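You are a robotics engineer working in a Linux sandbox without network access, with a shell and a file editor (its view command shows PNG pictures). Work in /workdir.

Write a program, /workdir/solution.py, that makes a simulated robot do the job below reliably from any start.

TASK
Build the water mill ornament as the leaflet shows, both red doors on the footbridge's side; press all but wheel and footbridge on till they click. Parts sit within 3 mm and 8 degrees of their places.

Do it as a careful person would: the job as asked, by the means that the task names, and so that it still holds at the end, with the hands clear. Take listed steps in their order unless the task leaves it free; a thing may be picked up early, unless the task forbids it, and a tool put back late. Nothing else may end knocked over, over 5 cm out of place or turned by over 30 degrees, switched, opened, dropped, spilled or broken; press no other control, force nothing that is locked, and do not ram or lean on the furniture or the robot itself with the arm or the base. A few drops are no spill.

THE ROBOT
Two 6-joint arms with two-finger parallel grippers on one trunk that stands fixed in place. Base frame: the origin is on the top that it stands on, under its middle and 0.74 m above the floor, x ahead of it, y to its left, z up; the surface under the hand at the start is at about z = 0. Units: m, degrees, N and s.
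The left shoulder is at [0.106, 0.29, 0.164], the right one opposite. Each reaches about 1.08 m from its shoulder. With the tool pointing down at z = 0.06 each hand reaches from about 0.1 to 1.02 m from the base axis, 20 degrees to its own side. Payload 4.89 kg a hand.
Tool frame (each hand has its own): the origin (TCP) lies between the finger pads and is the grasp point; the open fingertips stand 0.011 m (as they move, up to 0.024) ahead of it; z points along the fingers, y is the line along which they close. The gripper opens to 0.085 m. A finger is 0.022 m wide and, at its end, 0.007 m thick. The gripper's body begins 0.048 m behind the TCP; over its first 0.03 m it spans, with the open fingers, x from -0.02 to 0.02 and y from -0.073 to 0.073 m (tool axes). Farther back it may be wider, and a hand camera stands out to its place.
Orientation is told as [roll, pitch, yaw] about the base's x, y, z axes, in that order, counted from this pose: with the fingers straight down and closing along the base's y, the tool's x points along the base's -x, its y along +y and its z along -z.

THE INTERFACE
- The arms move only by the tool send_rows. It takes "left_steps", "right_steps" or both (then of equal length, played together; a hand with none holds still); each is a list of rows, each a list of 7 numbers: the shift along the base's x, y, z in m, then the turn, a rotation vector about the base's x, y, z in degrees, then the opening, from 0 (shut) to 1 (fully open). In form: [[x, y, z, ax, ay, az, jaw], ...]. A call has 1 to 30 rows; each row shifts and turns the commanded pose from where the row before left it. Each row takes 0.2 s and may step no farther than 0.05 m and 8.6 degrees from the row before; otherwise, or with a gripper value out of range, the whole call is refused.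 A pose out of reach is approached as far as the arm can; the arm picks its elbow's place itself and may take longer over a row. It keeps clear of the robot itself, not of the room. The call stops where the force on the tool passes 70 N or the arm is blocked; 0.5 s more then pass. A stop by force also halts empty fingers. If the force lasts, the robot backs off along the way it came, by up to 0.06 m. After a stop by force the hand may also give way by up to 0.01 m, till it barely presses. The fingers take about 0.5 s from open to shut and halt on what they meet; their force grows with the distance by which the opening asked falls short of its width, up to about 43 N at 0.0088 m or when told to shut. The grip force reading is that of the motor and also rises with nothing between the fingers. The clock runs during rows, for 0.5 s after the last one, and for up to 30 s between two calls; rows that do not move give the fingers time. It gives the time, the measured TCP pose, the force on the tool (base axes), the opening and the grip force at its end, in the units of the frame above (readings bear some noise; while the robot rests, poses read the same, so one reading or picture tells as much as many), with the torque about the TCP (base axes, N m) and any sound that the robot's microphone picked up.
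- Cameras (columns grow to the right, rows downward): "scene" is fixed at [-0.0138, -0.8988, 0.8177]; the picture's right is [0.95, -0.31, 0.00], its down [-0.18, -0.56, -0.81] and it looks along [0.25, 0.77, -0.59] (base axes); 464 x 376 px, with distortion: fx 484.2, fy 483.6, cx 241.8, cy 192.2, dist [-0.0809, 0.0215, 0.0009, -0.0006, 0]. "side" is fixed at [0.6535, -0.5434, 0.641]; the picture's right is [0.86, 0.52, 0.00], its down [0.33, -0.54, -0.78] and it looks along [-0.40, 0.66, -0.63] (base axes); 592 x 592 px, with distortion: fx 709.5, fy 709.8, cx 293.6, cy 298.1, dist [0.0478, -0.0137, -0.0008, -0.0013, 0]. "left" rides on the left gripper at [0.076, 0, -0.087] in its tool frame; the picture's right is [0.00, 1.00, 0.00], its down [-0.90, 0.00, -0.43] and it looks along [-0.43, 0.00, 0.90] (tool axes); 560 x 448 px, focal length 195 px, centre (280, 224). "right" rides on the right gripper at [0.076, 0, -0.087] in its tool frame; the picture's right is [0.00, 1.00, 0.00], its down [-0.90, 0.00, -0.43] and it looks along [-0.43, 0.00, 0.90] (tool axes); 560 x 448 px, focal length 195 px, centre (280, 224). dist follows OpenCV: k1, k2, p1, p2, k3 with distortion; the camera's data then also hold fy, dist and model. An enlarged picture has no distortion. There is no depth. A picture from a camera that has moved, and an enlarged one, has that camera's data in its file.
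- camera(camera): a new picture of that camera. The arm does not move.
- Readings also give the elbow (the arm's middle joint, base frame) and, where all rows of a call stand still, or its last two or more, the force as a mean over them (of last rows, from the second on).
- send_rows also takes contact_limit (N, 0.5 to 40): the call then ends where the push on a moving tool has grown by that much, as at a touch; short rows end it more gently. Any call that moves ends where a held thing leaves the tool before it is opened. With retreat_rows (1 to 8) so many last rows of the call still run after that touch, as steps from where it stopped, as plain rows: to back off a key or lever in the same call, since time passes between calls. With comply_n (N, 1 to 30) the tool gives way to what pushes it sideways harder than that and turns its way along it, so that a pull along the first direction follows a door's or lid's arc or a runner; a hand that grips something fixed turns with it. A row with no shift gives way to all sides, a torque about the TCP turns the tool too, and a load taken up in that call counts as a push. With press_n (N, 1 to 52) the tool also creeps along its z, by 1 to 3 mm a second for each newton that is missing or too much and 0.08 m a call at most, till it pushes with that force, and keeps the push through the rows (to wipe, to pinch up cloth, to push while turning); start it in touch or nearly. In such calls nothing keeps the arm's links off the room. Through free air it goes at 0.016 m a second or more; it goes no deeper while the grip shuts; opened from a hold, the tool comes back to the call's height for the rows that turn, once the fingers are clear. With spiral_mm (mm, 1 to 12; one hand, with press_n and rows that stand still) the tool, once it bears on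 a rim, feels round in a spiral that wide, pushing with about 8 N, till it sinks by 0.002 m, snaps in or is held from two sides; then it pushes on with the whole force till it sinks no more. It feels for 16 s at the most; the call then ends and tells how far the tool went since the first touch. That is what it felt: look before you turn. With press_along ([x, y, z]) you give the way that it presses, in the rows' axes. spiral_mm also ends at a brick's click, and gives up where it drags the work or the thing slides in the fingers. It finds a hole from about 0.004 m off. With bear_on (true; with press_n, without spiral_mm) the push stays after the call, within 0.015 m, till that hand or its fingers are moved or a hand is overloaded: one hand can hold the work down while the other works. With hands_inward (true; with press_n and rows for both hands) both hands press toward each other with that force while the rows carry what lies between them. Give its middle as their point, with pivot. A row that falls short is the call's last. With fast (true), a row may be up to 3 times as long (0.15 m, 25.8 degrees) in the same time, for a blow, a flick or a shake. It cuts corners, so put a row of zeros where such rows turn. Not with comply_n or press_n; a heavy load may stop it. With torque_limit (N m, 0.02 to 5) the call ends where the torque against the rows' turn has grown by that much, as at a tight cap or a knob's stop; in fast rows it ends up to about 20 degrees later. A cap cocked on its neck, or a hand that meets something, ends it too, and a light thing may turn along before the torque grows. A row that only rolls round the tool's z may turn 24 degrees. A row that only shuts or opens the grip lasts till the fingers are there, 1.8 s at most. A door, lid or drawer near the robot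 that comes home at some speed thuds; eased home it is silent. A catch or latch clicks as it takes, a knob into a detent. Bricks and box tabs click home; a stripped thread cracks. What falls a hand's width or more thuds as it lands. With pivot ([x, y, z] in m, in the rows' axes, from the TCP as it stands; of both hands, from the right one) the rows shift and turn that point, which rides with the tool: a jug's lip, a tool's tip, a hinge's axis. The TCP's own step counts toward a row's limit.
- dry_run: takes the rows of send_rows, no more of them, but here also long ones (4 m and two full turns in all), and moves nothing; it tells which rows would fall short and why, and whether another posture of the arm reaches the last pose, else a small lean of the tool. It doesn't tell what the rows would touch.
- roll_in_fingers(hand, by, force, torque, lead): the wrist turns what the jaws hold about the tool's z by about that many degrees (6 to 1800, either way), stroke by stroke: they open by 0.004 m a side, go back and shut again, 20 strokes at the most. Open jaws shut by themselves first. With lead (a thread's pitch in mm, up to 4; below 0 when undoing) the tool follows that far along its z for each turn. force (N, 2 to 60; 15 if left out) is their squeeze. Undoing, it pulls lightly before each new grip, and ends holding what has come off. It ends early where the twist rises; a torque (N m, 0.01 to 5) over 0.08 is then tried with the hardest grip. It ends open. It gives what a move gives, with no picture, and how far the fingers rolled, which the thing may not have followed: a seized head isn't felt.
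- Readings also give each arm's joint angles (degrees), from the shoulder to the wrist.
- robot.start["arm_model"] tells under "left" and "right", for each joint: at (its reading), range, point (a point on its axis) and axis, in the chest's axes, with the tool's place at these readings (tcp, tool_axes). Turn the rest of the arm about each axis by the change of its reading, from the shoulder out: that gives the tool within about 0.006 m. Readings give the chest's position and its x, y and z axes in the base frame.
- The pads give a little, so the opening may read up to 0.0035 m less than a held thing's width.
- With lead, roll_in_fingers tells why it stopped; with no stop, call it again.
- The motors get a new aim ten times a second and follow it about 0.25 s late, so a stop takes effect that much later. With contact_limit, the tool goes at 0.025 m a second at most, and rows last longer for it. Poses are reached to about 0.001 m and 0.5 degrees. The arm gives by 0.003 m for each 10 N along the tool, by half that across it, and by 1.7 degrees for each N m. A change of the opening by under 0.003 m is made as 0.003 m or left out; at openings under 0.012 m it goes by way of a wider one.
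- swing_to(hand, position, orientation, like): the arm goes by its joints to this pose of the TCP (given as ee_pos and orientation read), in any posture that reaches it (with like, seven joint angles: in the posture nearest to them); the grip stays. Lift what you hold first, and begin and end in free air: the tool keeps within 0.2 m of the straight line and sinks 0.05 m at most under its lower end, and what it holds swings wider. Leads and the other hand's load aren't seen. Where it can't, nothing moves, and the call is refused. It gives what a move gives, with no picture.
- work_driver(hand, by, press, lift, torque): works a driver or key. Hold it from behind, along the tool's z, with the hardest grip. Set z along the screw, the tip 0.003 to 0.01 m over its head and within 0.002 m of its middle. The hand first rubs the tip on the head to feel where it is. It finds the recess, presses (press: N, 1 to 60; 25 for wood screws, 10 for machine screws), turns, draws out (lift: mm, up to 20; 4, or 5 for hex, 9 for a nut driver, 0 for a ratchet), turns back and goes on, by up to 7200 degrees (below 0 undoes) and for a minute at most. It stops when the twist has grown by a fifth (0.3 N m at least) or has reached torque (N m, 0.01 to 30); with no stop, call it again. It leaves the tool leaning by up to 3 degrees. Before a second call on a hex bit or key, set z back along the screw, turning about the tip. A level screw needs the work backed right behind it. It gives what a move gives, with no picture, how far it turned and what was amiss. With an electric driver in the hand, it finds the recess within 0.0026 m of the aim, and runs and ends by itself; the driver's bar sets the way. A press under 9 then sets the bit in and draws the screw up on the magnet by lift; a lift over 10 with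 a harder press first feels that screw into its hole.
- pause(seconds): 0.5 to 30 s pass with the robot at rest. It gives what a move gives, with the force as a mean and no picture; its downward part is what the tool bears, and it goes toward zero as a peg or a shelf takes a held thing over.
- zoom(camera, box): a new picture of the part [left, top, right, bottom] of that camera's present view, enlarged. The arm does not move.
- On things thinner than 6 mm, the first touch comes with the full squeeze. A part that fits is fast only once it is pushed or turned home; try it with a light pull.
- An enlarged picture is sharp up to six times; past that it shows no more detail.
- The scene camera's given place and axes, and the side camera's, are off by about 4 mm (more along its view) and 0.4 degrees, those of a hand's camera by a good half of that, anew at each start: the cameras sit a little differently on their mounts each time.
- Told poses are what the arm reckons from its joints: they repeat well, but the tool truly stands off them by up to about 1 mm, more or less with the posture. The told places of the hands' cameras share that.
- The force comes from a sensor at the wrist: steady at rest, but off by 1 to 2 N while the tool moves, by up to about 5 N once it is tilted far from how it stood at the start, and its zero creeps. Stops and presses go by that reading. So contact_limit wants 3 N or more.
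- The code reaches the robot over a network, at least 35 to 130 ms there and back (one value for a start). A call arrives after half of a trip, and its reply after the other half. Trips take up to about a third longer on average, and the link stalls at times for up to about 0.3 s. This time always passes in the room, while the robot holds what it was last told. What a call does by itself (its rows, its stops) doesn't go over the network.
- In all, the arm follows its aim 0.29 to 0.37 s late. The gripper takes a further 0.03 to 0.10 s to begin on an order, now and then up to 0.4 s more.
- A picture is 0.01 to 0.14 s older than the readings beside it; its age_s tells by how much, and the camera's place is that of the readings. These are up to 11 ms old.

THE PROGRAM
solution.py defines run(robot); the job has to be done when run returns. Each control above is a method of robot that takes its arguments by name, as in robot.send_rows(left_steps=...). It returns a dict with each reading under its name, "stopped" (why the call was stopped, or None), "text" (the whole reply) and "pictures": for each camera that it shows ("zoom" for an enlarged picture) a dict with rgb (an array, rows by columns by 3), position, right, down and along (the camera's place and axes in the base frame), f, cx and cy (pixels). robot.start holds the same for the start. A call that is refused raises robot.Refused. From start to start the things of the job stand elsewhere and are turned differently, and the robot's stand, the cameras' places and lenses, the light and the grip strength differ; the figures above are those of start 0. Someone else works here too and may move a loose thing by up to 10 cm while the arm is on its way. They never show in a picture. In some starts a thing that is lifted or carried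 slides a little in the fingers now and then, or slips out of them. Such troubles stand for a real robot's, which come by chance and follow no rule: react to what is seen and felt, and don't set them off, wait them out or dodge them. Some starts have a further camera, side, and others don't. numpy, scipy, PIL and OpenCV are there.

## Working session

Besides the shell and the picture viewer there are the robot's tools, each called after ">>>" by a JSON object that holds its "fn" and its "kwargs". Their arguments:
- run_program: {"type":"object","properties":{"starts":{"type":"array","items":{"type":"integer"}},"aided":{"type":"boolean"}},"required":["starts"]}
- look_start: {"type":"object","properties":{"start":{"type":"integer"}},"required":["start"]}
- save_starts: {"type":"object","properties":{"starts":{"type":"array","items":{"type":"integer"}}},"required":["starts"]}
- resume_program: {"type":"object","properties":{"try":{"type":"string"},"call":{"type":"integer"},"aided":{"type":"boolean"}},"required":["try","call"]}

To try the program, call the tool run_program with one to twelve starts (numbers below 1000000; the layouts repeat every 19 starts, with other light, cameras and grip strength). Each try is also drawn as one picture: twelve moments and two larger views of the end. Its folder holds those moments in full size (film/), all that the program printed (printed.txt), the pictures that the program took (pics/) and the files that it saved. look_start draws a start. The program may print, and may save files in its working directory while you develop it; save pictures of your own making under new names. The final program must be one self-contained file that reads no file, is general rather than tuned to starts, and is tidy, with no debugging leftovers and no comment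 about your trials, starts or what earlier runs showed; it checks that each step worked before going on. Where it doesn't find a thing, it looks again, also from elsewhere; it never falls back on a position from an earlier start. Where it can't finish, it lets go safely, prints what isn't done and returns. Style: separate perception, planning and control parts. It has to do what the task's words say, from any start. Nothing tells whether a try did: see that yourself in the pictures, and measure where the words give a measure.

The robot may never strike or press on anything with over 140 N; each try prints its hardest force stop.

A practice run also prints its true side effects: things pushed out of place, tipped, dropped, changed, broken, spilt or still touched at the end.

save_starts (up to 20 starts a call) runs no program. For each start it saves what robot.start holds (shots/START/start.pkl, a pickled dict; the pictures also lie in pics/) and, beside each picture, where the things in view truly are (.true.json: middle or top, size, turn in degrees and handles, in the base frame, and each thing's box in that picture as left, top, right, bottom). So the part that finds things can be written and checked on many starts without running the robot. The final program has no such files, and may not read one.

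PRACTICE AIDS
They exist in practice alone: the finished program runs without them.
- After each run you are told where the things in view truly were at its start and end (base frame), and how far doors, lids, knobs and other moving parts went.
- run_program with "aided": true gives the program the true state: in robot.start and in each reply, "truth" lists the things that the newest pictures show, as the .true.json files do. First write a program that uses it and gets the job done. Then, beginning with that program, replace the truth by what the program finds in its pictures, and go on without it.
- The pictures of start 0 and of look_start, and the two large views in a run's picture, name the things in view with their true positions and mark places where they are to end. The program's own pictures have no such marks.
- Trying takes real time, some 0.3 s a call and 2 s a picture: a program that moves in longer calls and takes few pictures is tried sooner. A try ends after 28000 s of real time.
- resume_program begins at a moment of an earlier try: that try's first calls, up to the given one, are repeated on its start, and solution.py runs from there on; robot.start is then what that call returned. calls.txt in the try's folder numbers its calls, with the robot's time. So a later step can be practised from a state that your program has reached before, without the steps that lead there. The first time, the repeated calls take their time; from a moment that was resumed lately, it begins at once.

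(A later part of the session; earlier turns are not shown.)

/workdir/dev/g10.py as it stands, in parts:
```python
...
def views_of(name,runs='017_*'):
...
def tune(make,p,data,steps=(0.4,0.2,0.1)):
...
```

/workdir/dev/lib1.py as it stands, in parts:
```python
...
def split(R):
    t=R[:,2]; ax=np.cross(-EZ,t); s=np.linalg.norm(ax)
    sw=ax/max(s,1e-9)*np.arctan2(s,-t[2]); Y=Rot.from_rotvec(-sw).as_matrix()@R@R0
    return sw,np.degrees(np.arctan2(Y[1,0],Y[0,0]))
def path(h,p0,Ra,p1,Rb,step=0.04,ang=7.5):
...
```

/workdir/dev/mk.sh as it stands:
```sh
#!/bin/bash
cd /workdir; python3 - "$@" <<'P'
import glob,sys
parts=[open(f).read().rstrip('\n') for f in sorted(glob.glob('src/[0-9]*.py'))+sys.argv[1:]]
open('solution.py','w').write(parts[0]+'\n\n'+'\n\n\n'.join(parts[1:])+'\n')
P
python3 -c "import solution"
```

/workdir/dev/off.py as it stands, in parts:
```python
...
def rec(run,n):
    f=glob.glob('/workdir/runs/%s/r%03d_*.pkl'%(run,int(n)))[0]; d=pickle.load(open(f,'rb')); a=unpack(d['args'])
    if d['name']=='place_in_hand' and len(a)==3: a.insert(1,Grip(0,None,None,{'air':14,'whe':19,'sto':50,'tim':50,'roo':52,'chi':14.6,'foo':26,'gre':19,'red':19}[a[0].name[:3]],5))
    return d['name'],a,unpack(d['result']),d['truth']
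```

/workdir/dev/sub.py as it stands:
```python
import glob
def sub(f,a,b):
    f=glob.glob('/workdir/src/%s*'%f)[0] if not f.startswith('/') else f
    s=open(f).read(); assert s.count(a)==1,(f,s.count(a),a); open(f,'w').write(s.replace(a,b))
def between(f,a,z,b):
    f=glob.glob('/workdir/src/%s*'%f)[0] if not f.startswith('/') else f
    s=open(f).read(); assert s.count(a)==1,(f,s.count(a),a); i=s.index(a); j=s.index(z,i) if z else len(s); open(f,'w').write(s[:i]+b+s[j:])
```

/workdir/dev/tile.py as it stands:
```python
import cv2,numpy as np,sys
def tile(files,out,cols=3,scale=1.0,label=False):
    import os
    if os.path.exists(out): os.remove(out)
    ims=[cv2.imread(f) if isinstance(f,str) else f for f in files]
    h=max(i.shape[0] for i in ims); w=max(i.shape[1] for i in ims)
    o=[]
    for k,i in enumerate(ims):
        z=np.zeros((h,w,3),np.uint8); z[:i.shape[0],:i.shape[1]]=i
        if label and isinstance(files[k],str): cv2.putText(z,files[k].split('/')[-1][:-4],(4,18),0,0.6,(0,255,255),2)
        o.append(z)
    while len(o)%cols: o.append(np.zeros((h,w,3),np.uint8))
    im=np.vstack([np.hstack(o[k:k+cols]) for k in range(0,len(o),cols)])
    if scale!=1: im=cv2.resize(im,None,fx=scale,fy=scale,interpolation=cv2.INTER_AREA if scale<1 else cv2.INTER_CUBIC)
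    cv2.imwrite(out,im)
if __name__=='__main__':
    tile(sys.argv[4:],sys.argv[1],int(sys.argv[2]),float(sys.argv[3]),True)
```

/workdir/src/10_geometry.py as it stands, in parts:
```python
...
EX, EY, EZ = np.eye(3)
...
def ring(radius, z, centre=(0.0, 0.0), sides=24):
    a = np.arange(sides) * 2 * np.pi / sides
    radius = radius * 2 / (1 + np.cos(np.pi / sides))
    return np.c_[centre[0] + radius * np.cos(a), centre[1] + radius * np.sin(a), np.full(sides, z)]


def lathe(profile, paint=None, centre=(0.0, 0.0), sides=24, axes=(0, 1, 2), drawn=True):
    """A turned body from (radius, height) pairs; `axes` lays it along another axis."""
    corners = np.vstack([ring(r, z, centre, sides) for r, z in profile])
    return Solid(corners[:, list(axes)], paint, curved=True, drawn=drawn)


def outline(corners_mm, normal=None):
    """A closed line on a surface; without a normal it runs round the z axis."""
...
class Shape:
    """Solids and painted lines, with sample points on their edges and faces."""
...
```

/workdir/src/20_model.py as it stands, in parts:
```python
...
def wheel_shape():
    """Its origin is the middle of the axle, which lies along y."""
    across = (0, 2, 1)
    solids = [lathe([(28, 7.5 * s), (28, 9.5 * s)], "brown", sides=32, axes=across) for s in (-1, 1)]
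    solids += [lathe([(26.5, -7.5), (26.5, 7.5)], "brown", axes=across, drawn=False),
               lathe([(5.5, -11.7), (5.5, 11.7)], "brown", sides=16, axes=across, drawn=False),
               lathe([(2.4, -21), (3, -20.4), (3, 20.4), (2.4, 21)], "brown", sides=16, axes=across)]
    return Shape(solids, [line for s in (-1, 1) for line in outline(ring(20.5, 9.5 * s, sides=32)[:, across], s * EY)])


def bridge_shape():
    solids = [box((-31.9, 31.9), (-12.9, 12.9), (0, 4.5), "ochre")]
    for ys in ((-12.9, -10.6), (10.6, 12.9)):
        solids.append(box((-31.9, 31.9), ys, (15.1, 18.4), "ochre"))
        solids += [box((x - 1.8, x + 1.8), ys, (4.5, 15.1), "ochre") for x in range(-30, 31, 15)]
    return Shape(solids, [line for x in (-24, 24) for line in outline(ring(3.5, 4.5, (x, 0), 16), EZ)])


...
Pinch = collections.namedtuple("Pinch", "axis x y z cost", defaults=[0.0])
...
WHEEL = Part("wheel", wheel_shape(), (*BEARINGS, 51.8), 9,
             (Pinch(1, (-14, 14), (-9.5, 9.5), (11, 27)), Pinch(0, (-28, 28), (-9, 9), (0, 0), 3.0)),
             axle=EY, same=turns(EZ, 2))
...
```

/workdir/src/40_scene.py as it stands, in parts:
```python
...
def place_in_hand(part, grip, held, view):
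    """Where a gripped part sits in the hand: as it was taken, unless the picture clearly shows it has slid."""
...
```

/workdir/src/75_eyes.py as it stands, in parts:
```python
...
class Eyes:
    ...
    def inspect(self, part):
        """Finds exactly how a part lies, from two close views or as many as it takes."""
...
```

```bash
cd /workdir; cat src/80_hands.py src/85_job.py
```

```text
# ---------------------------------------------------------------------------
# Control: handling
# ---------------------------------------------------------------------------

ENTERED = 2.8 * MM
PRESS_TO_ENTER, PRESS_IN_HAND, PRESS_FROM_ABOVE = (5, 6, 6, 7), (10, 16, 22), (15, 25, 35, 45, 52)


class Hands:
    """Takes parts up, sets them down, puts them on their pegs and presses them home."""

    def __init__(self, eyes):
        self.eyes, self.mover, self.planner, self.scene = eyes, eyes.mover, eyes.planner, eyes.scene

    @property
    def arm(self):
        return self.mover.arm

    def carry_out(self, move):
        self.grasp(move.part, move.grip)
        if move.part is BASE:
            self.slide_base(move.goal)
        elif move.goal.gap(self.scene.seat(move.part))[0] < MM:
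            self.insert(self.scene.poses[BASE].inverse() @ move.goal)
        else:
            self.set_down(move.goal)

    def grasp(self, part, grip):
        self.arm.set_opening(grip.width + 2 * grip.gap)
        self.mover.travel((grip.start @ grip.tool).backed(STANDOFF))
        self.eyes.check_surroundings()
        pose = self.eyes.pinpoint(part, grip.start)
        tool = pose @ grip.tool
        self.arm.move(tool.backed(STANDOFF))
        if self.arm.feel_to(tool.backed(0.012)) or self.arm.feel_to(tool, step=0.002):
            self.arm.move(self.arm.pose.backed(0.7 * MM))
        if self.arm.pose.gap(tool)[0] < 3.5 * MM:
            self.arm.set_opening(0)
            self.mover.load = Load(part, grip, as_gripped(grip, self.arm.pose.inverse() @ pose))
        self.scene.forget(part)
        if not self.holds():
            self.mover.note_mishap(tool)
            self.let_go(grip)
            raise Setback(f"the {part.name} was not caught")

    def holds(self):
        load = self.mover.load
        return load is not None and -5 <= self.arm.opening_mm - load.grip.width <= 2

    def let_go(self, grip):
        self.mover.load = None
        self.arm.set_opening(grip.width + 2 * grip.gap)
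        self.withdraw()

    def withdraw(self):
        self.mover.reach(self.arm.pose.backed(STANDOFF))

    def hover(self, goal):
        """Brings the load over a pose and checks how it sits in the hand."""
        self.arm.move(self.arm.pose.shifted(0.02 * EZ), step=0.005)
        self.mover.travel((goal @ self.mover.load.held.inverse()).shifted(HOVER * EZ))
        if not self.holds():
            raise Setback(f"the {self.mover.load.part.name} slipped from the fingers")
        self.eyes.check_surroundings()
        self.eyes.check_load()

    def lower(self, goal, above):
        """Lowers the load by feel, from that far right above a pose. Returns the tool's pose for it."""
        part, grip, held = self.mover.load
        tool = goal @ held.inverse()
        if not self.planner.has_room(part, grip, tool):
            raise Setback(f"the {part.name} sits badly in the fingers")
        self.arm.move(tool.shifted(HOVER * EZ))
        if not self.arm.feel_to(tool.shifted(above * EZ)):
            self.arm.trim(tool.shifted(above * EZ))
            self.arm.feel_to(tool.shifted(-3 * MM * EZ), step=0.001, limit=3.5)
        return tool

    def set_down(self, goal):
        part, grip, _ = self.mover.load
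        self.hover(goal)
        tool = self.lower(goal, 4 * MM)
        if self.arm.pose.p[2] > tool.p[2] + 7 * MM:
            self.mover.note_mishap(tool)
            raise Setback(f"something lies where the {part.name} was to go")
        self.scene.place(part, goal)
        self.let_go(grip)

    def insert(self, seat):
        """Puts the load on its seat (given in the base's frame) and presses as hard as the grip allows."""
        part, grip, _ = self.mover.load
        clicks = self.mover.rig.clicks
        clicked = lambda: part.push and self.mover.rig.clicks > clicks
        for searching in (False, True, True):
            self.hover(self.scene.poses[BASE] @ seat)
            base = self.eyes.pinpoint(BASE, self.scene.lying_flat(self.scene.poses[BASE]))
            self.scene.place(BASE, base, exact=True)
            tool = self.lower(base @ seat, (part.lead + 2.5) * MM)
            height = lambda: self.arm.pose.p[2] - tool.p[2]
            entered = lambda: height() < ENTERED or clicked()
            if height() < (part.lead + 4) * MM:
                self.arm.press(PRESS_TO_ENTER, entered)
                if searching:
                    self.arm.press([8], entered, spiral_mm=2.5)
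                if part.push:
                    self.arm.press(PRESS_IN_HAND, lambda: clicked() or height() < -2 * MM)
            if entered():
                break
        else:
            self.mover.note_mishap(tool)
            raise Setback(f"the {part.name} does not go onto its seat")
        if clicked():
            self.scene.clicked.add(part)
        self.scene.place(part, self.scene.poses[BASE] @ seat)
        self.let_go(grip)

    def press_home(self, part):
        """Presses a seated part with the fingertips until it clicks."""
        self.eyes.use(self.planner.pressing_pose(part)[0])
        _, tool = self.planner.pressing_pose(part)
        pose, clicks = self.scene.poses[part], self.mover.rig.clicks
        self.arm.set_opening(part.push.opening)
        self.mover.travel(tool.backed(STANDOFF))
        tool = tool.shifted(self.eyes.pinpoint(part, pose).p - pose.p)
        self.arm.move(tool.backed(STANDOFF))
        self.mover.reach(tool.backed(6 * MM))
        if self.arm.feel_to(tool.shifted(-4 * MM * EZ), step=0.001):
            self.arm.press(PRESS_FROM_ABOVE, lambda: self.mover.rig.clicks > clicks or self.arm.pose.gap(tool)[0] > 6 * MM)
        if self.mover.rig.clicks > clicks:
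            self.scene.clicked.add(part)
        self.withdraw()
        if part not in self.scene.clicked:
            self.mover.note_mishap(tool)
            raise Setback(f"the {part.name} did not click")

    def slide_base(self, goal):
        """Takes the base, barely lifted, to the goal or as far as it goes freely."""
        _, grip, held = self.mover.load
        way = [pose @ held.inverse() for pose in level_way(self.arm.pose @ held, goal)]
        try:
            self.arm.move(way[0].shifted(4 * MM * EZ), step=0.001)
            for tool in way[1:]:
                if self.arm.feel_to(tool.shifted(4 * MM * EZ), limit=12):
                    break
        finally:
            self.arm.feel_to(self.arm.pose.shifted(-6 * MM * EZ), step=0.001, limit=12)
            self.let_go(grip)

    def empty(self):
        """Frees the hand after a setback."""
        if self.holds():
            self.eyes.survey()
        if self.holds():
            self.eyes.check_load()
            self.set_down(self.planner.way_down(self.mover.load))
        self.mover.load = None

    def give_up(self):
        """Lowers whatever is still held until it rests, and lets go of it."""
        if self.holds():
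            self.arm.feel_to(Pose((*self.arm.pose.p[:2], 0.0), self.arm.pose.R))
            self.let_go(self.mover.load.grip)
# ---------------------------------------------------------------------------
# The job
# ---------------------------------------------------------------------------

MOVES_PER_STEP, SETBACKS_PER_STEP = 8, 10


class Builder:
    """Works through the leaflet's steps in their order."""

    def __init__(self, robot):
        self.scene = Scene()
        self.planner = Planner(self.scene)
        self.mover = Mover(robot, self.planner)
        self.eyes = Eyes(self.mover)
        self.hands = Hands(self.eyes)

    @property
    def left_to_do(self):
        return [part for part in STEPS if part not in self.scene.built]

    def build(self):
        setbacks = collections.Counter()
        while max(setbacks.values(), default=0) < SETBACKS_PER_STEP:
            try:
                if self.take_step():
                    return
            except Setback as setback:
                print(f"Setback: {setback}.")
                setbacks[len(self.scene.built)] += 1
                self.scene.exact.clear()

    def take_step(self):
        """Looks round and does the next thing. Returns whether the ornament is finished."""
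        if self.scene.board is None:
            self.eyes.first_look()
        self.hands.empty()
        self.eyes.survey()
        if BASE not in self.scene.exact:
            self.eyes.inspect(BASE)
        if not self.left_to_do:
            return self.check_loose_parts()
        if self.planner.base_is_borne(self.scene.poses[BASE], 5 * MM):
            self.scene.place(BASE, self.scene.lying_flat(self.scene.poses[BASE]), exact=True)
            self.build_in(self.left_to_do[0])
        else:
            self.make_move(self.planner.base_move)
        return False

    def make_move(self, plan):
        """Plans until the part to be moved is known exactly and the right hand is at work, then moves it."""
        for _ in range(MOVES_PER_STEP):
            move = plan()
            if move.part not in self.scene.exact:
                self.eyes.inspect(move.part)
            elif move.hand != self.planner.hand:
                self.eyes.use(move.hand)
            else:
                return self.hands.carry_out(move)
        raise Setback("the plan does not settle")

    def build_in(self, part):
        for _ in range(MOVES_PER_STEP):
            if part not in self.scene.clicked:
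                self.eyes.inspect(part)
                if not self.scene.is_seated(part):
                    self.make_move(lambda: self.planner.next_move(part))
                    continue
                if part.push:
                    self.hands.press_home(part)
            self.scene.built.append(part)
            print(f"The {part.name} is on.")
            return
        raise Setback(f"the {part.name} is still not in its place")

    def check_loose_parts(self):
        """The parts that do not click could have been jogged since they were put on."""
        for part in [part for part in STEPS if not part.push]:
            self.scene.built.remove(part)
            self.build_in(part)
        return True

    def finish(self):
        try:
            self.hands.give_up()
            if self.scene.board is not None:
                self.mover.travel(PARKED[self.planner.hand])
        except Setback as setback:
            print(f"Could not clear the hand: {setback}.")
        names = ", ".join(part.name for part in self.left_to_do)
        print(f"Not done: {names}." if names else "The water mill is built.")


def run(robot):
    builder = Builder(robot)
    try:
        builder.build()
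    finally:
        builder.finish()
```

```bash
cd /workdir/dev; cat > g12.py <<'E'
from g10 import *
def wheel(R=28,yo=9.0,yi=7.0,Rd=26.5,ri=20.5,A=21,a=3,hub=11.7):
    across=(0,2,1)
    solids=[lathe([(R,yi*s),(R,yo*s)],"brown",sides=32,axes=across) for s in (-1,1)]
    solids+=[lathe([(Rd,-yi),(Rd,yi)],"brown",axes=across,drawn=False),
             lathe([(5.5,-hub),(5.5,hub)],"brown",sides=16,axes=across,drawn=False),
             lathe([(a-.6,-A),(a,-A+.6),(a,A-.6),(a-.6,A)],"brown",sides=16,axes=across)]
    return Shape(solids,[line for s in (-1,1) for line in outline(ring(ri,yo*s,sides=32)[:,across],s*EY)])
if __name__=='__main__':
    data=views_of('wheel','01[467]_*')
    for f in sorted(glob.glob('/workdir/runs/01[467]_*/r*place_in_hand.pkl')):
        k,a,r,t=rec(f.split('/')[-2],os.path.basename(f)[1:4])
        if a[0].name=='wheel': data.append((a[3],a[3].tool@a[2]))
    print(len(data))
    import inspect
    p={k:v.default for k,v in inspect.signature(wheel).parameters.items() if k not in('Rd','hub')}
    tune(wheel,p,data)
E
OMP_NUM_THREADS=1 timeout 550 python3 g12.py
```

```text
38
start 0.4556235513859572 38
0.4997830253235027 {'R': 28, 'yo': 9.0, 'yi': 6.9, 'ri': 19.9, 'A': 21, 'a': 3}
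```

```bash
cd /workdir/dev; python3 - <<'E'
from sub import *
between('20','    solids = [lathe([(28, 7.5 * s)','def bridge_shape','''    solids = [lathe([(28, 7 * s), (28, 9 * s)], "brown", sides=32, axes=across) for s in (-1, 1)]
    solids += [lathe([(26.5, -7), (26.5, 7)], "brown", axes=across, drawn=False),
               lathe([(5.5, -11.7), (5.5, 11.7)], "brown", sides=16, axes=across, drawn=False),
               lathe([(2.4, -21), (3, -20.4), (3, 20.4), (2.4, 21)], "brown", sides=16, axes=across)]
    return Shape(solids, [line for s in (-1, 1) for line in outline(ring(20, 9 * s, sides=32)[:, across], s * EY)])


''')
sub('20','Pinch(1, (-14, 14), (-9.5, 9.5), (11, 27))','Pinch(1, (-14, 14), (-9, 9), (11, 27))')
E
sed -i "s/'whe':19/'whe':18/" off.py
OMP_NUM_THREADS=1 timeout 570 python3 g7.py place_in_hand all '01[467]_*' | cut -c1-200
```

```text
014_start2 006 air stone [0. 0. 0.] [0. 0. 0.] [ 1.4 -0.3  2.8] t3 | taken [ 1.4 -0.3  2.8] t3
014_start2 023 wheel [ 0.1 -0.1  0.9] [-9.   0.3 -0.1] [ 0.4 -0.3 -0.9] t1 | taken [ 0.3 -0.1 -1.8] t1
016_start18 060 stone storey [  0.2  -0.1 -22.2] [-0.   0.   0.2] [ 0.5 -0.3 -0.2] t0 | taken [ 0.3 -0.2 22. ] t0
016_start18 062 stone storey [  0.1  -0.1 -22.2] [ 0.1 -0.1  0.2] [0.1 0.2 0.3] t0 | taken [ 0.1  0.3 22.5] t0
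016_start18 064 stone storey [  0.1  -0.1 -22.2] [0.  0.1 0.2] [ 0.1 -0.2  0. ] t0 | taken [-0.1 -0.1 22.2] t0
016_start2 006 air stone [-0.5  1.  -3.4] [-0.2  0.  -0.3] [0.5 0.  1.8] t0 | taken [ 1.  -1.   5.2] t0
017_start2 038 air stone [ 1.   1.6 -0.1] [ 2.1 -0.9  0.2] [-0.7 -0.7  0.1] t1 | taken [-1.6 -1.9  0.2] t1
017_start2 047 wheel [0. 0. 0.] [0. 0. 0.] [-0.3 -0.4 -1.8] t0 | taken [-0.3 -0.4 -1.8] t0
017_start2 097 green plant [0. 0. 0.] [0. 0. 0.] [-0.2 -0.8  3.2] t100 | taken [-0.2 -0.8  3.2] t100
017_start27 080 green plant [0. 0. 0.] [0. 0. 0.] [-0.1  0.1  1.5] t1 | taken [-0.1  0.1  1.5] t1
017_start27 094 red plant [ 0.4 -1.2  1.3] [-2.  -0.   0.3] [-0.6  0.8  2.6] t2 | taken [-0.9  0.6  1.4] t2
017_start27 108 red plant [0. 0. 0.] [0. 0. 0.] [-2.3 -0.3  1.8] t2 | taken [-2.3 -0.3  1.8] t2
```

```bash
cd /workdir; bash dev/mk.sh dev/log.py; rm -f log.txt
```

```text
(no output)
```

>>> {"fn": "run_program", "kwargs": {"starts": [0,6,1], "aided": true}}

```text
start 0: the program ran to its end; ended at 1284 s after 632 calls; force stops 0; side effects: none; picture: runs/018_start0/film.png
truly, at the start (base frame, m): ornament rock base middle [0.259, 0.044, 0.038], turned -149.0 degrees; mill wheel middle [0.308, -0.163, 0.047], turned -88.0 degrees; footbridge middle [0.5, -0.123, 0.019], turned -127.0 degrees; air stone middle [0.398, -0.126, 0.016], turned 107.0 degrees; stone mill storey middle [0.362, 0.324, 0.032], turned 99.0 degrees; timbered mill storey middle [0.442, 0.252, 0.029], turned 26.0 degrees; mill roof middle [0.446, 0.157, 0.03], turned -88.0 degrees; chimney pot middle [0.437, -0.062, 0.016], turned 138.0 degrees; green plastic plant middle [0.445, -0.025, 0.015], turned 51.0 degrees; red plastic plant middle [0.499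, 0.082, 0.015], turned -37.0 degrees; water mill leaflet middle [0.635, 0.049, 0.133], turned -88.0 degrees; orange towel middle [0.439, 0.519, 0.022], its own corners [[0.529, 0.53, 0.003], [0.446, 0.619, 0.003], [0.355, 0.63, 0.022], [0.358, 0.391, 0.005]], 30% lying open; blue project board middle [0.37, 0.039, 0.005], turned -88.0 degrees; wooden wheel rest middle [0.308, -0.163, 0.031], turned -88.0 degrees
truly, at the end (base frame, m): ornament rock base middle [0.268, 0.043, 0.038], turned -89.0 degrees; mill wheel middle [0.287, 0.012, 0.061], turned -89.0 degrees; footbridge middle [0.228, 0.008, 0.037], turned -89.0 degrees; air stone middle [0.292, -0.03, 0.038], turned 108.0 degrees; stone mill storey middle [0.287, 0.074, 0.05], turned -89.0 degrees; timbered mill storey middle [0.287, 0.074, 0.087], turned -89.0 degrees; mill roof middle [0.287, 0.074, 0.122], turned -88.0 degrees; chimney pot middle [0.286, 0.09, 0.147], turned 134.0 degrees; green plastic plant middle [0.269, 0.143, 0.066], turned -100.0 degrees; red plastic plant middle [0.255, -0.061, 0.066], turned -98.0 degrees
The air stone is on.
The wheel is on.
The stone storey is on.
The timbered storey is on.
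The roof is on.
The chimney pot is on.
The footbridge is on.
The green plant is on.
The red plant is on.
The wheel is on.
The footbridge is on.
The water mill is built.

start 6: the simulator could not run this start; take another

start 1: the program ran to its end; ended at 728 s after 358 calls; force stops 0; side effects: none; picture: runs/018_start1/film.png
truly, at the start (base frame, m): ornament rock base middle [0.195, -0.183, 0.038], turned -178.0 degrees; mill wheel middle [0.237, -0.307, 0.047], turned -88.0 degrees; footbridge middle [0.337, -0.309, 0.019], turned -88.0 degrees; air stone middle [0.379, -0.013, 0.016], turned -110.0 degrees; stone mill storey middle [0.401, 0.131, 0.032], turned -68.0 degrees; timbered mill storey middle [0.312, 0.076, 0.029], turned 68.0 degrees; mill roof middle [0.397, 0.051, 0.03], turned -174.0 degrees; chimney pot middle [0.466, -0.005, 0.007], turned -13.0 degrees; green plastic plant middle [0.375, -0.193, 0.015], turned 46.0 degrees; red plastic plant middle [0.419, -0.287, 0.015], turned -146.0 degrees; water mill leaflet middle [0.577, -0.02, 0.133], turned -92.0 degrees; wooden wheel rest middle [0.237, -0.307, 0.031], turned -88.0 degrees; blue project board middle [0.302, -0.105, 0.005], turned -88.0 degrees
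truly, at the end (base frame, m): ornament rock base middle [0.243, -0.123, 0.038], turned -118.0 degrees; mill wheel middle [0.245, -0.159, 0.061], turned -118.0 degrees; footbridge middle [0.337, -0.309, 0.019], turned -88.0 degrees; air stone middle [0.229, -0.198, 0.038], turned 132.0 degrees; stone mill storey middle [0.331, 0.01, 0.039], turned 89.0 degrees; timbered mill storey middle [0.315, 0.091, 0.029], turned 81.0 degrees; mill roof middle [0.397, 0.051, 0.03], turned -174.0 degrees; chimney pot middle [0.466, -0.005, 0.007], turned -13.0 degrees; green plastic plant middle [0.375, -0.193, 0.015], turned 46.0 degrees; red plastic plant middle [0.419, -0.287, 0.015], turned -146.0 degrees
The air stone is on.
The wheel is on.
Setback: the right hand did not get there: stopped in row 20 (right hand): the held thing left the tool; the commanded pose is now the measured one.
Setback: the stone storey is not as it seemed.
Setback: the stone storey is no longer where it was.
Setback: the stone storey is not as it seemed.
Setback: the stone storey is not as it seemed.
Setback: the stone storey is no longer where it was.
Setback: the stone storey is not as it seemed.
Setback: the stone storey is no longer where it was.
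Setback: the stone storey is no longer where it was.
Setback: the stone storey is no longer where it was.
Not done: stone storey, timbered storey, roof, chimney pot, footbridge, green plant, red plant.
```

```bash
cd /workdir; grep -v "feel False\|revise  \|trim" runs/018_start1/log.txt | cut -c1-200
```

```text
9/12 #1 revise base:[197.4 -186.9 8.4|0.4 0.3 -178.2] T-err[ 3.6 -6.2 -0.5] tilt0 yaw-178.0 1.1s
18/34 #2 mount_from_base d[2.4 1.6 -0.5|-0.2 0.1 0.0] [193.8 -184.3 9.0|0.0 0.0 -178.2] True 2.3s
18/34 #3 revise wheel rest:[239.0 -304.6 8.4|0.4 -2.5 1.8] T-err[ 1.1  2.1 -0.7] tilt0 yaw-88.0 air stone:[368.2 -8.8 17.6|95.9 -54.5 66.4] T-err[-0.4  0.6  1. ] tilt90 yaw-110.0 wheel:[237.3 -306.4 4
18/34    plan 4.4s
18/34 MOVE base right cost 1.3 lean 0/0 w18 gap5.0 tip [30.   3.  24.5] to [243.8 -124.3 9.0|0.0 0.0 -118.2]
22/58 #4 pinpoint base d[-0.1 -0.0 -0.0|-0.0 0.0 0.0] sh0.36 ag0.62 T-err[ 0.  -3.8 -0. ] tilt0 yaw-178.0 0.4s
26/68    shut 0.018 39.0 F [ 1.5  0.6 -0.7]
36/88    feel True off [-0.4 -0.4  2.1] F [ 1.5  0.6 -9. ] 0.001
43/100 #5 revise base:[244.8 -124.3 9.0|0.5 -0.2 -118.3] T-err[ 4.5 -1.2  0. ] tilt0 yaw-118.0 0.8s
47/108 #7 identify base n2 [244.0 -124.1 9.0|0.0 0.0 -118.3] sure=True d[-0.8 0.2 -0.0|0.5 0.3 -0.1] sh0.30 ag0.73 T-err[ 3.9 -1.2 -0. ] tilt0 yaw-118.0 4.8s
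51/120 #8 identify air stone n2 [368.2 -10.0 16.0|90.0 -52.5 70.7] sure=True d[-0.0 -1.2 -1.7|-3.2 -2.6 -0.5] sh0.38 ag0.75 T-err[-0.4 -0.6 -0. ] tilt90 yaw-110.0 0.8s
51/120 MOVE air stone right cost 1.1 lean 0/0 w14 gap5.0 tip [ 0.   2.  11.5] to [395.8 -94.1 16.0|-90.0 0.0 -142.5]
57/135 #9 pinpoint air stone d[0.6 0.4 -0.0|-0.0 -0.0 -0.6] sh0.46 ag0.83 T-err[ 0.1 -0.3 -0. ] tilt90 yaw-110.0 0.1s
61/144    shut 0.0135 38.8 F [0.4 0.2 0.6]
66/155 #10 place_in_hand air stone d[0.0 0.0 0.0|0.0 0.0 0.0] sh0.29 ag0.37 T-err[-0.  -0.5 -0.1] tilt90 yaw-142.0 0.1s
73/166    feel True off [-0.01 -0.34  3.04] F [ 0.8  1.  -0.2] 0.001
79/177 #11 identify air stone n2 [395.4 -93.6 16.0|90.0 -52.5 37.6] sure=True d[-0.4 0.5 -0.1|-77.7 101.1 0.0] sh0.45 ag0.81 T-err[ 0.1  0.7 -0. ] tilt90 yaw-142.0 0.8s
79/177 MOVE air stone right cost 7.0 lean 30/60 w14 gap5.0 tip [ 0.    0.22 11.38] to [402.5 -102.8 9.0|0.0 0.0 -150.0]
84/185 #12 pinpoint air stone d[0.6 -1.2 -0.0|-0.0 -0.0 0.3] sh0.50 ag0.79 T-err[ 0.7 -0.5 -0. ] tilt90 yaw-142.0 0.1s
88/195    shut 0.0135 39.3 F [1.2 0.2 0.3]
93/207 #13 place_in_hand air stone d[0.0 0.0 0.0|0.0 0.0 0.0] sh0.39 ag0.26 T-err[0.1 0.4 0.3] tilt1 yaw135.0 0.2s
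100/218    feel True off [ 0.44 -0.69  4.09] F [ 1.2  1.3 -3. ] 0.001
106/230 #14 identify air stone n2 [403.0 -103.7 9.0|0.0 -0.0 -25.7] sure=True d[0.4 -0.9 -0.0|-0.0 -0.0 124.3] sh0.36 ag0.75 T-err[-0.   0.3 -0. ] tilt0 yaw134.0 0.9s
106/230 MOVE air stone right cost 1.6 lean 0/0 w14 gap5.0 tip [ 0. -0.  5.] to [229.2 -197.9 27.0|0.0 0.0 -178.3]
111/238 #15 pinpoint air stone d[0.2 -0.3 -0.0|0.0 0.0 -0.0] sh0.49 ag0.78 T-err[ 0.2 -0.  -0. ] tilt0 yaw134.0 0.1s
115/247    shut 0.0141 39.0 F [-0.1  1.1  0. ]
120/258 #16 place_in_hand air stone d[0.0 0.0 0.0|0.0 0.0 0.0] sh0.25 ag0.42 T-err[-0.1 -0.5  0.5] tilt0 yaw132.0 0.1s
121/258 #17 pinpoint base d[0.2 -0.6 0.0|-0.0 -0.0 -0.1] sh0.24 ag0.47 T-err[ 4.1 -1.8  0. ] tilt0 yaw-118.0 0.3s
128/269    feel True off [ 0.39 -0.06 10.18] F [-0.3  0.5  0.6] 0.001
131/273    press (5, 6, 6, 7)  n2 d[0.1 0.3 -5.9|0.0 0.0 0.0] F [-0.5  0.5  3.6]
134/278    ! ['heard: snap']
135/280    press (10, 16, 22)  n3 d[-0.5 -0.1 -1.0|0.0 -0.1 -0.0] F [ 3.1 -0.3  3.2]
146/296 #20 identify wheel n2 [237.0 -306.9 46.7|-0.0 1.2 91.6] sure=True d[-0.3 -0.5 0.3|-0.5 0.1 0.1] sh0.49 ag0.64 T-err[-0.   0.1 -0.3] tilt0 yaw-88.0 1.5s
146/296 MOVE wheel right cost 1.3 lean 0/0 w18 gap5.0 tip [ 0.  0. 14.] to [245.8 -159.7 60.8|0.0 0.0 61.6]
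150/303 #21 pinpoint wheel d[0.1 -0.2 -0.0|-0.0 0.0 -0.2] sh0.50 ag0.73 T-err[ 0.1 -0.1 -0.3] tilt0 yaw-88.0 0.1s
155/314    shut 0.018 38.7 F [0.2 0.4 0.2]
160/323 #22 place_in_hand wheel d[0.0 0.0 0.0|0.0 0.0 0.0] sh0.35 ag0.49 T-err[-0.4 -0.4  0.2] tilt0 yaw-119.0 0.1s
161/323 #23 pinpoint base d[-0.2 0.4 0.0|-0.0 0.0 0.1] sh0.35 ag0.52 T-err[ 3.8 -1.4  0. ] tilt0 yaw-118.0 0.3s
165/332    feel True off [-0.3   0.1   2.86] F [ 0.7 -0.5  0.1] 0.001
171/344 #24 identify wheel n2 [245.6 -158.3 60.0|-0.0 -0.5 62.2] sure=True d[-0.0 0.9 -0.8|0.5 -0.3 0.5] sh0.33 ag0.68 T-err[ 0.6  0.7 -1. ] tilt0 yaw-118.0 1.2s
171/344    seated True d[-0.0 0.9 -0.8|0.4 0.7 -179.5]
180/357 #27 identify stone storey n2 [401.5 131.1 8.7|-0.1 -0.1 -68.2] sure=True d[-0.5 -1.3 -0.1|-0.0 0.0 0.1] sh0.46 ag0.79 T-err[ 0.5  0.2 -0.8] tilt0 yaw-68.0 1.6s
180/357 MOVE stone storey right cost 1.3 lean 0/0 w50 gap5.0 tip [0. 0. 7.] to [275.0 -104.6 27.0|0.0 0.0 -118.3]
185/366 #28 pinpoint stone storey d[-0.5 0.4 -0.0|0.0 0.0 -0.2] sh0.36 ag0.69 T-err[-0.   0.5 -0.8] tilt0 yaw-68.0 0.1s
189/376    shut 0.0501 38.5 F [-0.9  0.1  0. ]
191/382    ! ['heard: thud', 'stopped in row 20 (right hand): the held thing left the tool; the commanded pose is now the measured one']
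191/382 SETBACK the right hand did not get there: stopped in row 20 (right hand): the held thing left the tool; the commanded pose is now the measured one @ move < travel < hover < insert < carry_out
196/387 #30 revise stone storey:[332.8 15.9 7.5|-0.5 -0.8 173.3] T-err[ 2.1  5.7 -9. ] tilt143 yaw89.0 timbered storey:moved [315.5 91.9 7.7|0.7 -0.6 170.9] T-err[ 0.8  1.1 -1.8] tilt0 yaw81.0 2.7s
200/396 #31 identify base n2 [244.5 -124.0 9.0|0.0 0.1 -118.3] sure=True d[0.5 0.2 0.0|0.0 -0.0 0.1] sh0.36 ag0.72 T-err[ 4.3 -1.2  0. ] tilt0 yaw-118.0 3.3s
204/404 #32 identify stone storey n2 [334.0 14.6 9.0|0.0 -0.0 -91.0] sure=False d[1.2 -1.3 1.5|0.1 -1.1 95.7] sh0.07 ag0.41 T-err[ 2.9  4.6 -7.5] tilt143 yaw89.0 2.5s
206/410 #33 identify stone storey n3 [332.9 15.4 9.0|0.0 -0.0 -91.3] sure=False d[0.2 -0.5 1.4|0.1 -1.1 95.4] sh0.07 ag0.52 T-err[ 1.9  5.4 -7.5] tilt143 yaw89.0 6.0s
208/419 #34 identify stone storey n4 [333.5 15.2 9.0|0.0 0.0 -91.0] sure=False d[0.8 -0.7 1.5|0.2 -1.1 95.7] sh0.07 ag0.44 T-err[ 2.5  5.2 -7.5] tilt143 yaw89.0 4.4s
208/419 SETBACK the stone storey is not as it seemed @ inspect < build_in < take_step < build < run
213/427 #36 revise stone storey:[335.8 14.1 8.1|1.0 3.5 171.7] T-err[ 3.5  4.8 -8.4] tilt143 yaw89.0 1.4s
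217/435 #37 identify base n2 [244.1 -124.4 9.0|0.0 0.0 -118.3] sure=True d[-0.4 -0.4 -0.0|-0.0 -0.0 -0.0] sh0.29 ag0.73 T-err[ 3.9 -1.5 -0. ] tilt0 yaw-118.0 3.6s
221/444 #38 identify stone storey n2 [333.7 14.6 9.0|-0.0 0.0 -91.1] sure=False d[-2.2 0.5 0.8|-1.7 3.8 97.2] sh0.06 ag0.46 T-err[ 2.6  4.6 -7.5] tilt143 yaw89.0 2.5s
223/451 #39 identify stone storey n3 [337.8 16.4 9.0|0.0 -0.0 -91.3] sure=True d[2.0 2.3 0.9|-1.8 3.8 97.1] sh0.07 ag0.48 T-err[ 6.8  6.4 -7.5] tilt143 yaw89.0 2.7s
223/451 MOVE stone storey right cost 1.4 lean 0/0 w50 gap5.0 tip [ 2.   0.  15.5] to [275.1 -104.8 27.0|0.0 0.0 -118.3]
228/463 #40 pinpoint stone storey None  T[0.331, 0.01, 0.039] 0.1s
228/463 SETBACK the stone storey is no longer where it was @ pinpoint < grasp < carry_out < g < make_move
233/467 #42 revise stone storey:[336.8 15.0 9.8|0.0 3.0 177.5] T-err[ 4.6  5.1 -6.8] tilt143 yaw89.0 1.9s
237/476 #43 identify base n2 [244.1 -123.9 9.0|0.0 0.0 -118.2] sure=True d[0.1 0.5 -0.0|0.0 -0.0 0.0] sh0.38 ag0.72 T-err[ 4. -1. -0.] tilt0 yaw-118.0 3.7s
241/485 #44 identify stone storey n2 [332.9 15.1 9.0|-0.0 -0.0 -91.1] sure=False d[-3.9 0.2 -0.7|-2.3 2.5 91.4] sh0.09 ag0.41 T-err[ 1.9  5.1 -7.5] tilt143 yaw89.0 2.4s
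243/490 #45 identify stone storey n3 [335.0 16.5 9.0|0.0 0.0 -90.8] sure=False d[-1.7 1.5 -0.8|-2.3 2.5 91.7] sh0.08 ag0.49 T-err[ 4.   6.5 -7.5] tilt143 yaw89.0 3.4s
245/497 #46 identify stone storey n4 [332.7 15.8 9.0|0.0 0.1 -91.2] sure=False d[-4.1 0.8 -0.7|-2.3 2.4 91.3] sh0.07 ag0.44 T-err[ 1.6  5.8 -7.5] tilt143 yaw89.0 5.3s
245/497 SETBACK the stone storey is not as it seemed @ inspect < build_in < take_step < build < run
250/506 #48 revise stone storey:[333.2 16.1 9.8|-1.3 0.5 172.7] T-err[ 2.   5.6 -6.7] tilt143 yaw89.0 1.3s
254/513 #49 identify base n2 [244.1 -124.1 9.0|-0.0 0.0 -118.2] sure=True d[0.0 -0.2 0.0|0.0 0.0 -0.0] sh0.34 ag0.72 T-err[ 4.  -1.2  0. ] tilt0 yaw-118.0 3.5s
258/522 #50 identify stone storey n2 [337.1 7.5 7.1|17.2 1.0 179.1] sure=False d[3.9 -8.6 -2.8|-18.5 0.8 6.2] sh0.11 ag0.45 T-err[  5.8   4.2 -10.5] tilt143 yaw89.0 2.4s
260/529 #51 identify stone storey n3 [332.4 15.4 9.0|0.0 0.0 -91.1] sure=False d[-0.8 -0.6 -0.9|-1.5 -0.5 96.2] sh0.06 ag0.53 T-err[ 1.4  5.4 -7.5] tilt143 yaw89.0 5.3s
262/537 #52 identify stone storey n4 [332.7 15.3 9.0|-0.0 0.0 -91.1] sure=False d[-0.5 -0.7 -0.8|-1.5 -0.5 96.3] sh0.07 ag0.44 T-err[ 1.6  5.3 -7.5] tilt143 yaw89.0 3.2s
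262/537 SETBACK the stone storey is not as it seemed @ inspect < build_in < take_step < build < run
267/544 #54 revise stone storey:[339.1 18.6 9.3|-3.2 -1.4 166.9] T-err[ 8.4  7.3 -7.2] tilt143 yaw89.0 1.3s
271/552 #55 identify base n2 [244.3 -124.3 9.0|-0.0 0.0 -118.3] sure=True d[0.2 -0.2 0.0|0.0 0.0 -0.0] sh0.34 ag0.72 T-err[ 4.2 -1.4  0. ] tilt0 yaw-118.0 3.5s
275/561 #56 identify stone storey n2 [338.3 10.9 7.8|3.8 -11.4 -92.3] sure=True d[-0.9 -7.6 -1.5|-13.3 4.3 101.1] sh0.09 ag0.43 T-err[ 5.9  5.4 -9.2] tilt143 yaw89.0 2.2s
275/561 MOVE stone storey right cost 1.5 lean 12/0 w50 gap5.0 tip [4. 0. 7.] to [275.4 -104.7 27.0|0.0 0.0 -118.3]
280/570 #57 pinpoint stone storey None  T[0.331, 0.01, 0.039] 0.1s
280/570 SETBACK the stone storey is no longer where it was @ pinpoint < grasp < carry_out < g < make_move
285/575 #59 revise stone storey:[332.2 15.0 8.7|0.4 -1.3 172.6] T-err[ 1.8  5.1 -7.8] tilt143 yaw89.0 1.3s
289/583 #60 identify base n2 [244.1 -123.7 9.0|-0.0 0.1 -118.2] sure=True d[-0.2 0.6 -0.0|0.1 -0.0 0.1] sh0.37 ag0.73 T-err[ 4.  -0.9 -0. ] tilt0 yaw-118.0 2.9s
293/591 #61 identify stone storey n2 [333.7 6.8 6.9|18.2 2.0 178.2] sure=False d[1.5 -8.1 -1.8|-18.1 -1.8 5.5] sh0.12 ag0.50 T-err[  2.2   3.9 -10.7] tilt143 yaw89.0 1.8s
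295/597 #62 identify stone storey n3 [338.0 12.4 4.4|10.2 1.4 178.4] sure=False d[5.7 -2.5 -4.3|-10.0 -2.0 5.8] sh0.12 ag0.48 T-err[  6.5   6.5 -12.5] tilt143 yaw89.0 3.3s
297/603 #63 identify stone storey n4 [332.5 14.4 9.0|0.0 -0.0 -90.9] sure=False d[0.3 -0.6 0.3|1.3 -0.9 96.5] sh0.07 ag0.47 T-err[ 1.4  4.4 -7.5] tilt143 yaw89.0 4.4s
297/603 SETBACK the stone storey is not as it seemed @ inspect < build_in < take_step < build < run
302/611 #65 revise stone storey:[338.5 16.3 9.6|0.1 7.2 173.5] T-err[ 4.7  6.7 -7.1] tilt143 yaw89.0 2.0s
306/620 #66 identify base n2 [244.1 -124.2 9.0|0.0 -0.0 -118.3] sure=True d[-0.0 -0.4 -0.0|-0.0 -0.0 -0.1] sh0.33 ag0.73 T-err[ 3.9 -1.3 -0. ] tilt0 yaw-118.0 3.7s
310/629 #67 identify stone storey n2 [332.9 14.7 9.0|-0.0 -0.1 -91.0] sure=False d[-5.6 -1.6 -0.5|-5.3 6.2 95.3] sh0.05 ag0.43 T-err[ 1.8  4.7 -7.5] tilt143 yaw89.0 2.3s
312/634 #68 identify stone storey n3 [337.5 15.5 9.0|0.0 0.1 -91.5] sure=True d[-1.0 -0.8 -0.6|-5.2 6.1 94.9] sh0.07 ag0.47 T-err[ 6.4  5.5 -7.5] tilt143 yaw89.0 2.6s
312/634 MOVE stone storey right cost 1.4 lean 0/0 w50 gap5.0 tip [ 2.   0.  15.5] to [275.1 -104.5 27.0|0.0 0.0 -118.3]
317/646 #69 pinpoint stone storey None  T[0.331, 0.01, 0.039] 0.1s
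317/646 SETBACK the stone storey is no longer where it was @ pinpoint < grasp < carry_out < g < make_move
322/650 #71 revise stone storey:[338.2 16.7 9.2|0.5 4.9 179.0] T-err[ 5.3  7.  -7.4] tilt143 yaw89.0 1.7s
326/659 #72 identify base n2 [244.0 -124.2 9.0|0.1 0.1 -118.2] sure=True d[-0.1 -0.1 -0.0|0.0 -0.1 0.1] sh0.35 ag0.72 T-err[ 3.8 -1.3 -0. ] tilt0 yaw-118.0 3.6s
330/668 #73 identify stone storey n2 [334.0 7.0 6.7|18.0 0.6 177.3] sure=False d[-4.2 -9.7 -2.5|-17.3 4.9 -2.5] sh0.06 ag0.46 T-err[  3.2   4.  -10.9] tilt143 yaw89.0 2.3s
332/673 #74 identify stone storey n3 [336.9 16.4 9.0|-0.0 -0.0 -91.0] sure=True d[-1.3 -0.3 -0.2|-3.4 4.4 90.0] sh0.07 ag0.47 T-err[ 5.9  6.4 -7.5] tilt143 yaw89.0 3.5s
332/673 MOVE stone storey right cost 1.4 lean 0/0 w50 gap5.0 tip [ 2.   0.  15.5] to [275.0 -104.6 27.0|0.0 0.0 -118.2]
337/686 #75 pinpoint stone storey None  T[0.331, 0.01, 0.039] 0.1s
337/686 SETBACK the stone storey is no longer where it was @ pinpoint < grasp < carry_out < g < make_move
342/690 #77 revise stone storey:[338.1 15.4 10.1|-0.4 6.9 174.9] T-err[ 4.4  5.6 -6.5] tilt143 yaw89.0 0.9s
346/698 #78 identify base n2 [244.4 -124.0 9.0|0.0 0.0 -118.2] sure=True d[0.4 0.2 -0.0|0.0 -0.0 -0.0] sh0.36 ag0.71 T-err[ 4.2 -1.1 -0. ] tilt0 yaw-118.0 2.8s
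350/706 #79 identify stone storey n2 [333.0 13.0 9.0|0.0 0.0 -102.6] sure=False d[-5.1 -2.4 -1.1|-4.8 5.7 82.4] sh0.08 ag0.43 T-err[ 2.   3.  -7.5] tilt143 yaw89.0 2.3s
352/711 #80 identify stone storey n3 [337.0 11.2 6.8|1.0 -11.5 -91.3] sure=True d[-1.1 -4.3 -3.4|-14.9 14.3 92.9] sh0.10 ag0.48 T-err[  5.6   5.7 -10.2] tilt143 yaw89.0 2.3s
352/711 MOVE stone storey right cost 2.0 lean 12/0 w50 gap5.0 tip [ 2.   0.  12.5] to [275.3 -104.3 27.0|0.0 0.0 -118.2]
357/723 #81 pinpoint stone storey None  T[0.331, 0.01, 0.039] 0.2s
357/723 SETBACK the stone storey is no longer where it was @ pinpoint < grasp < carry_out < g < make_move
358/728 END cpu 172
```

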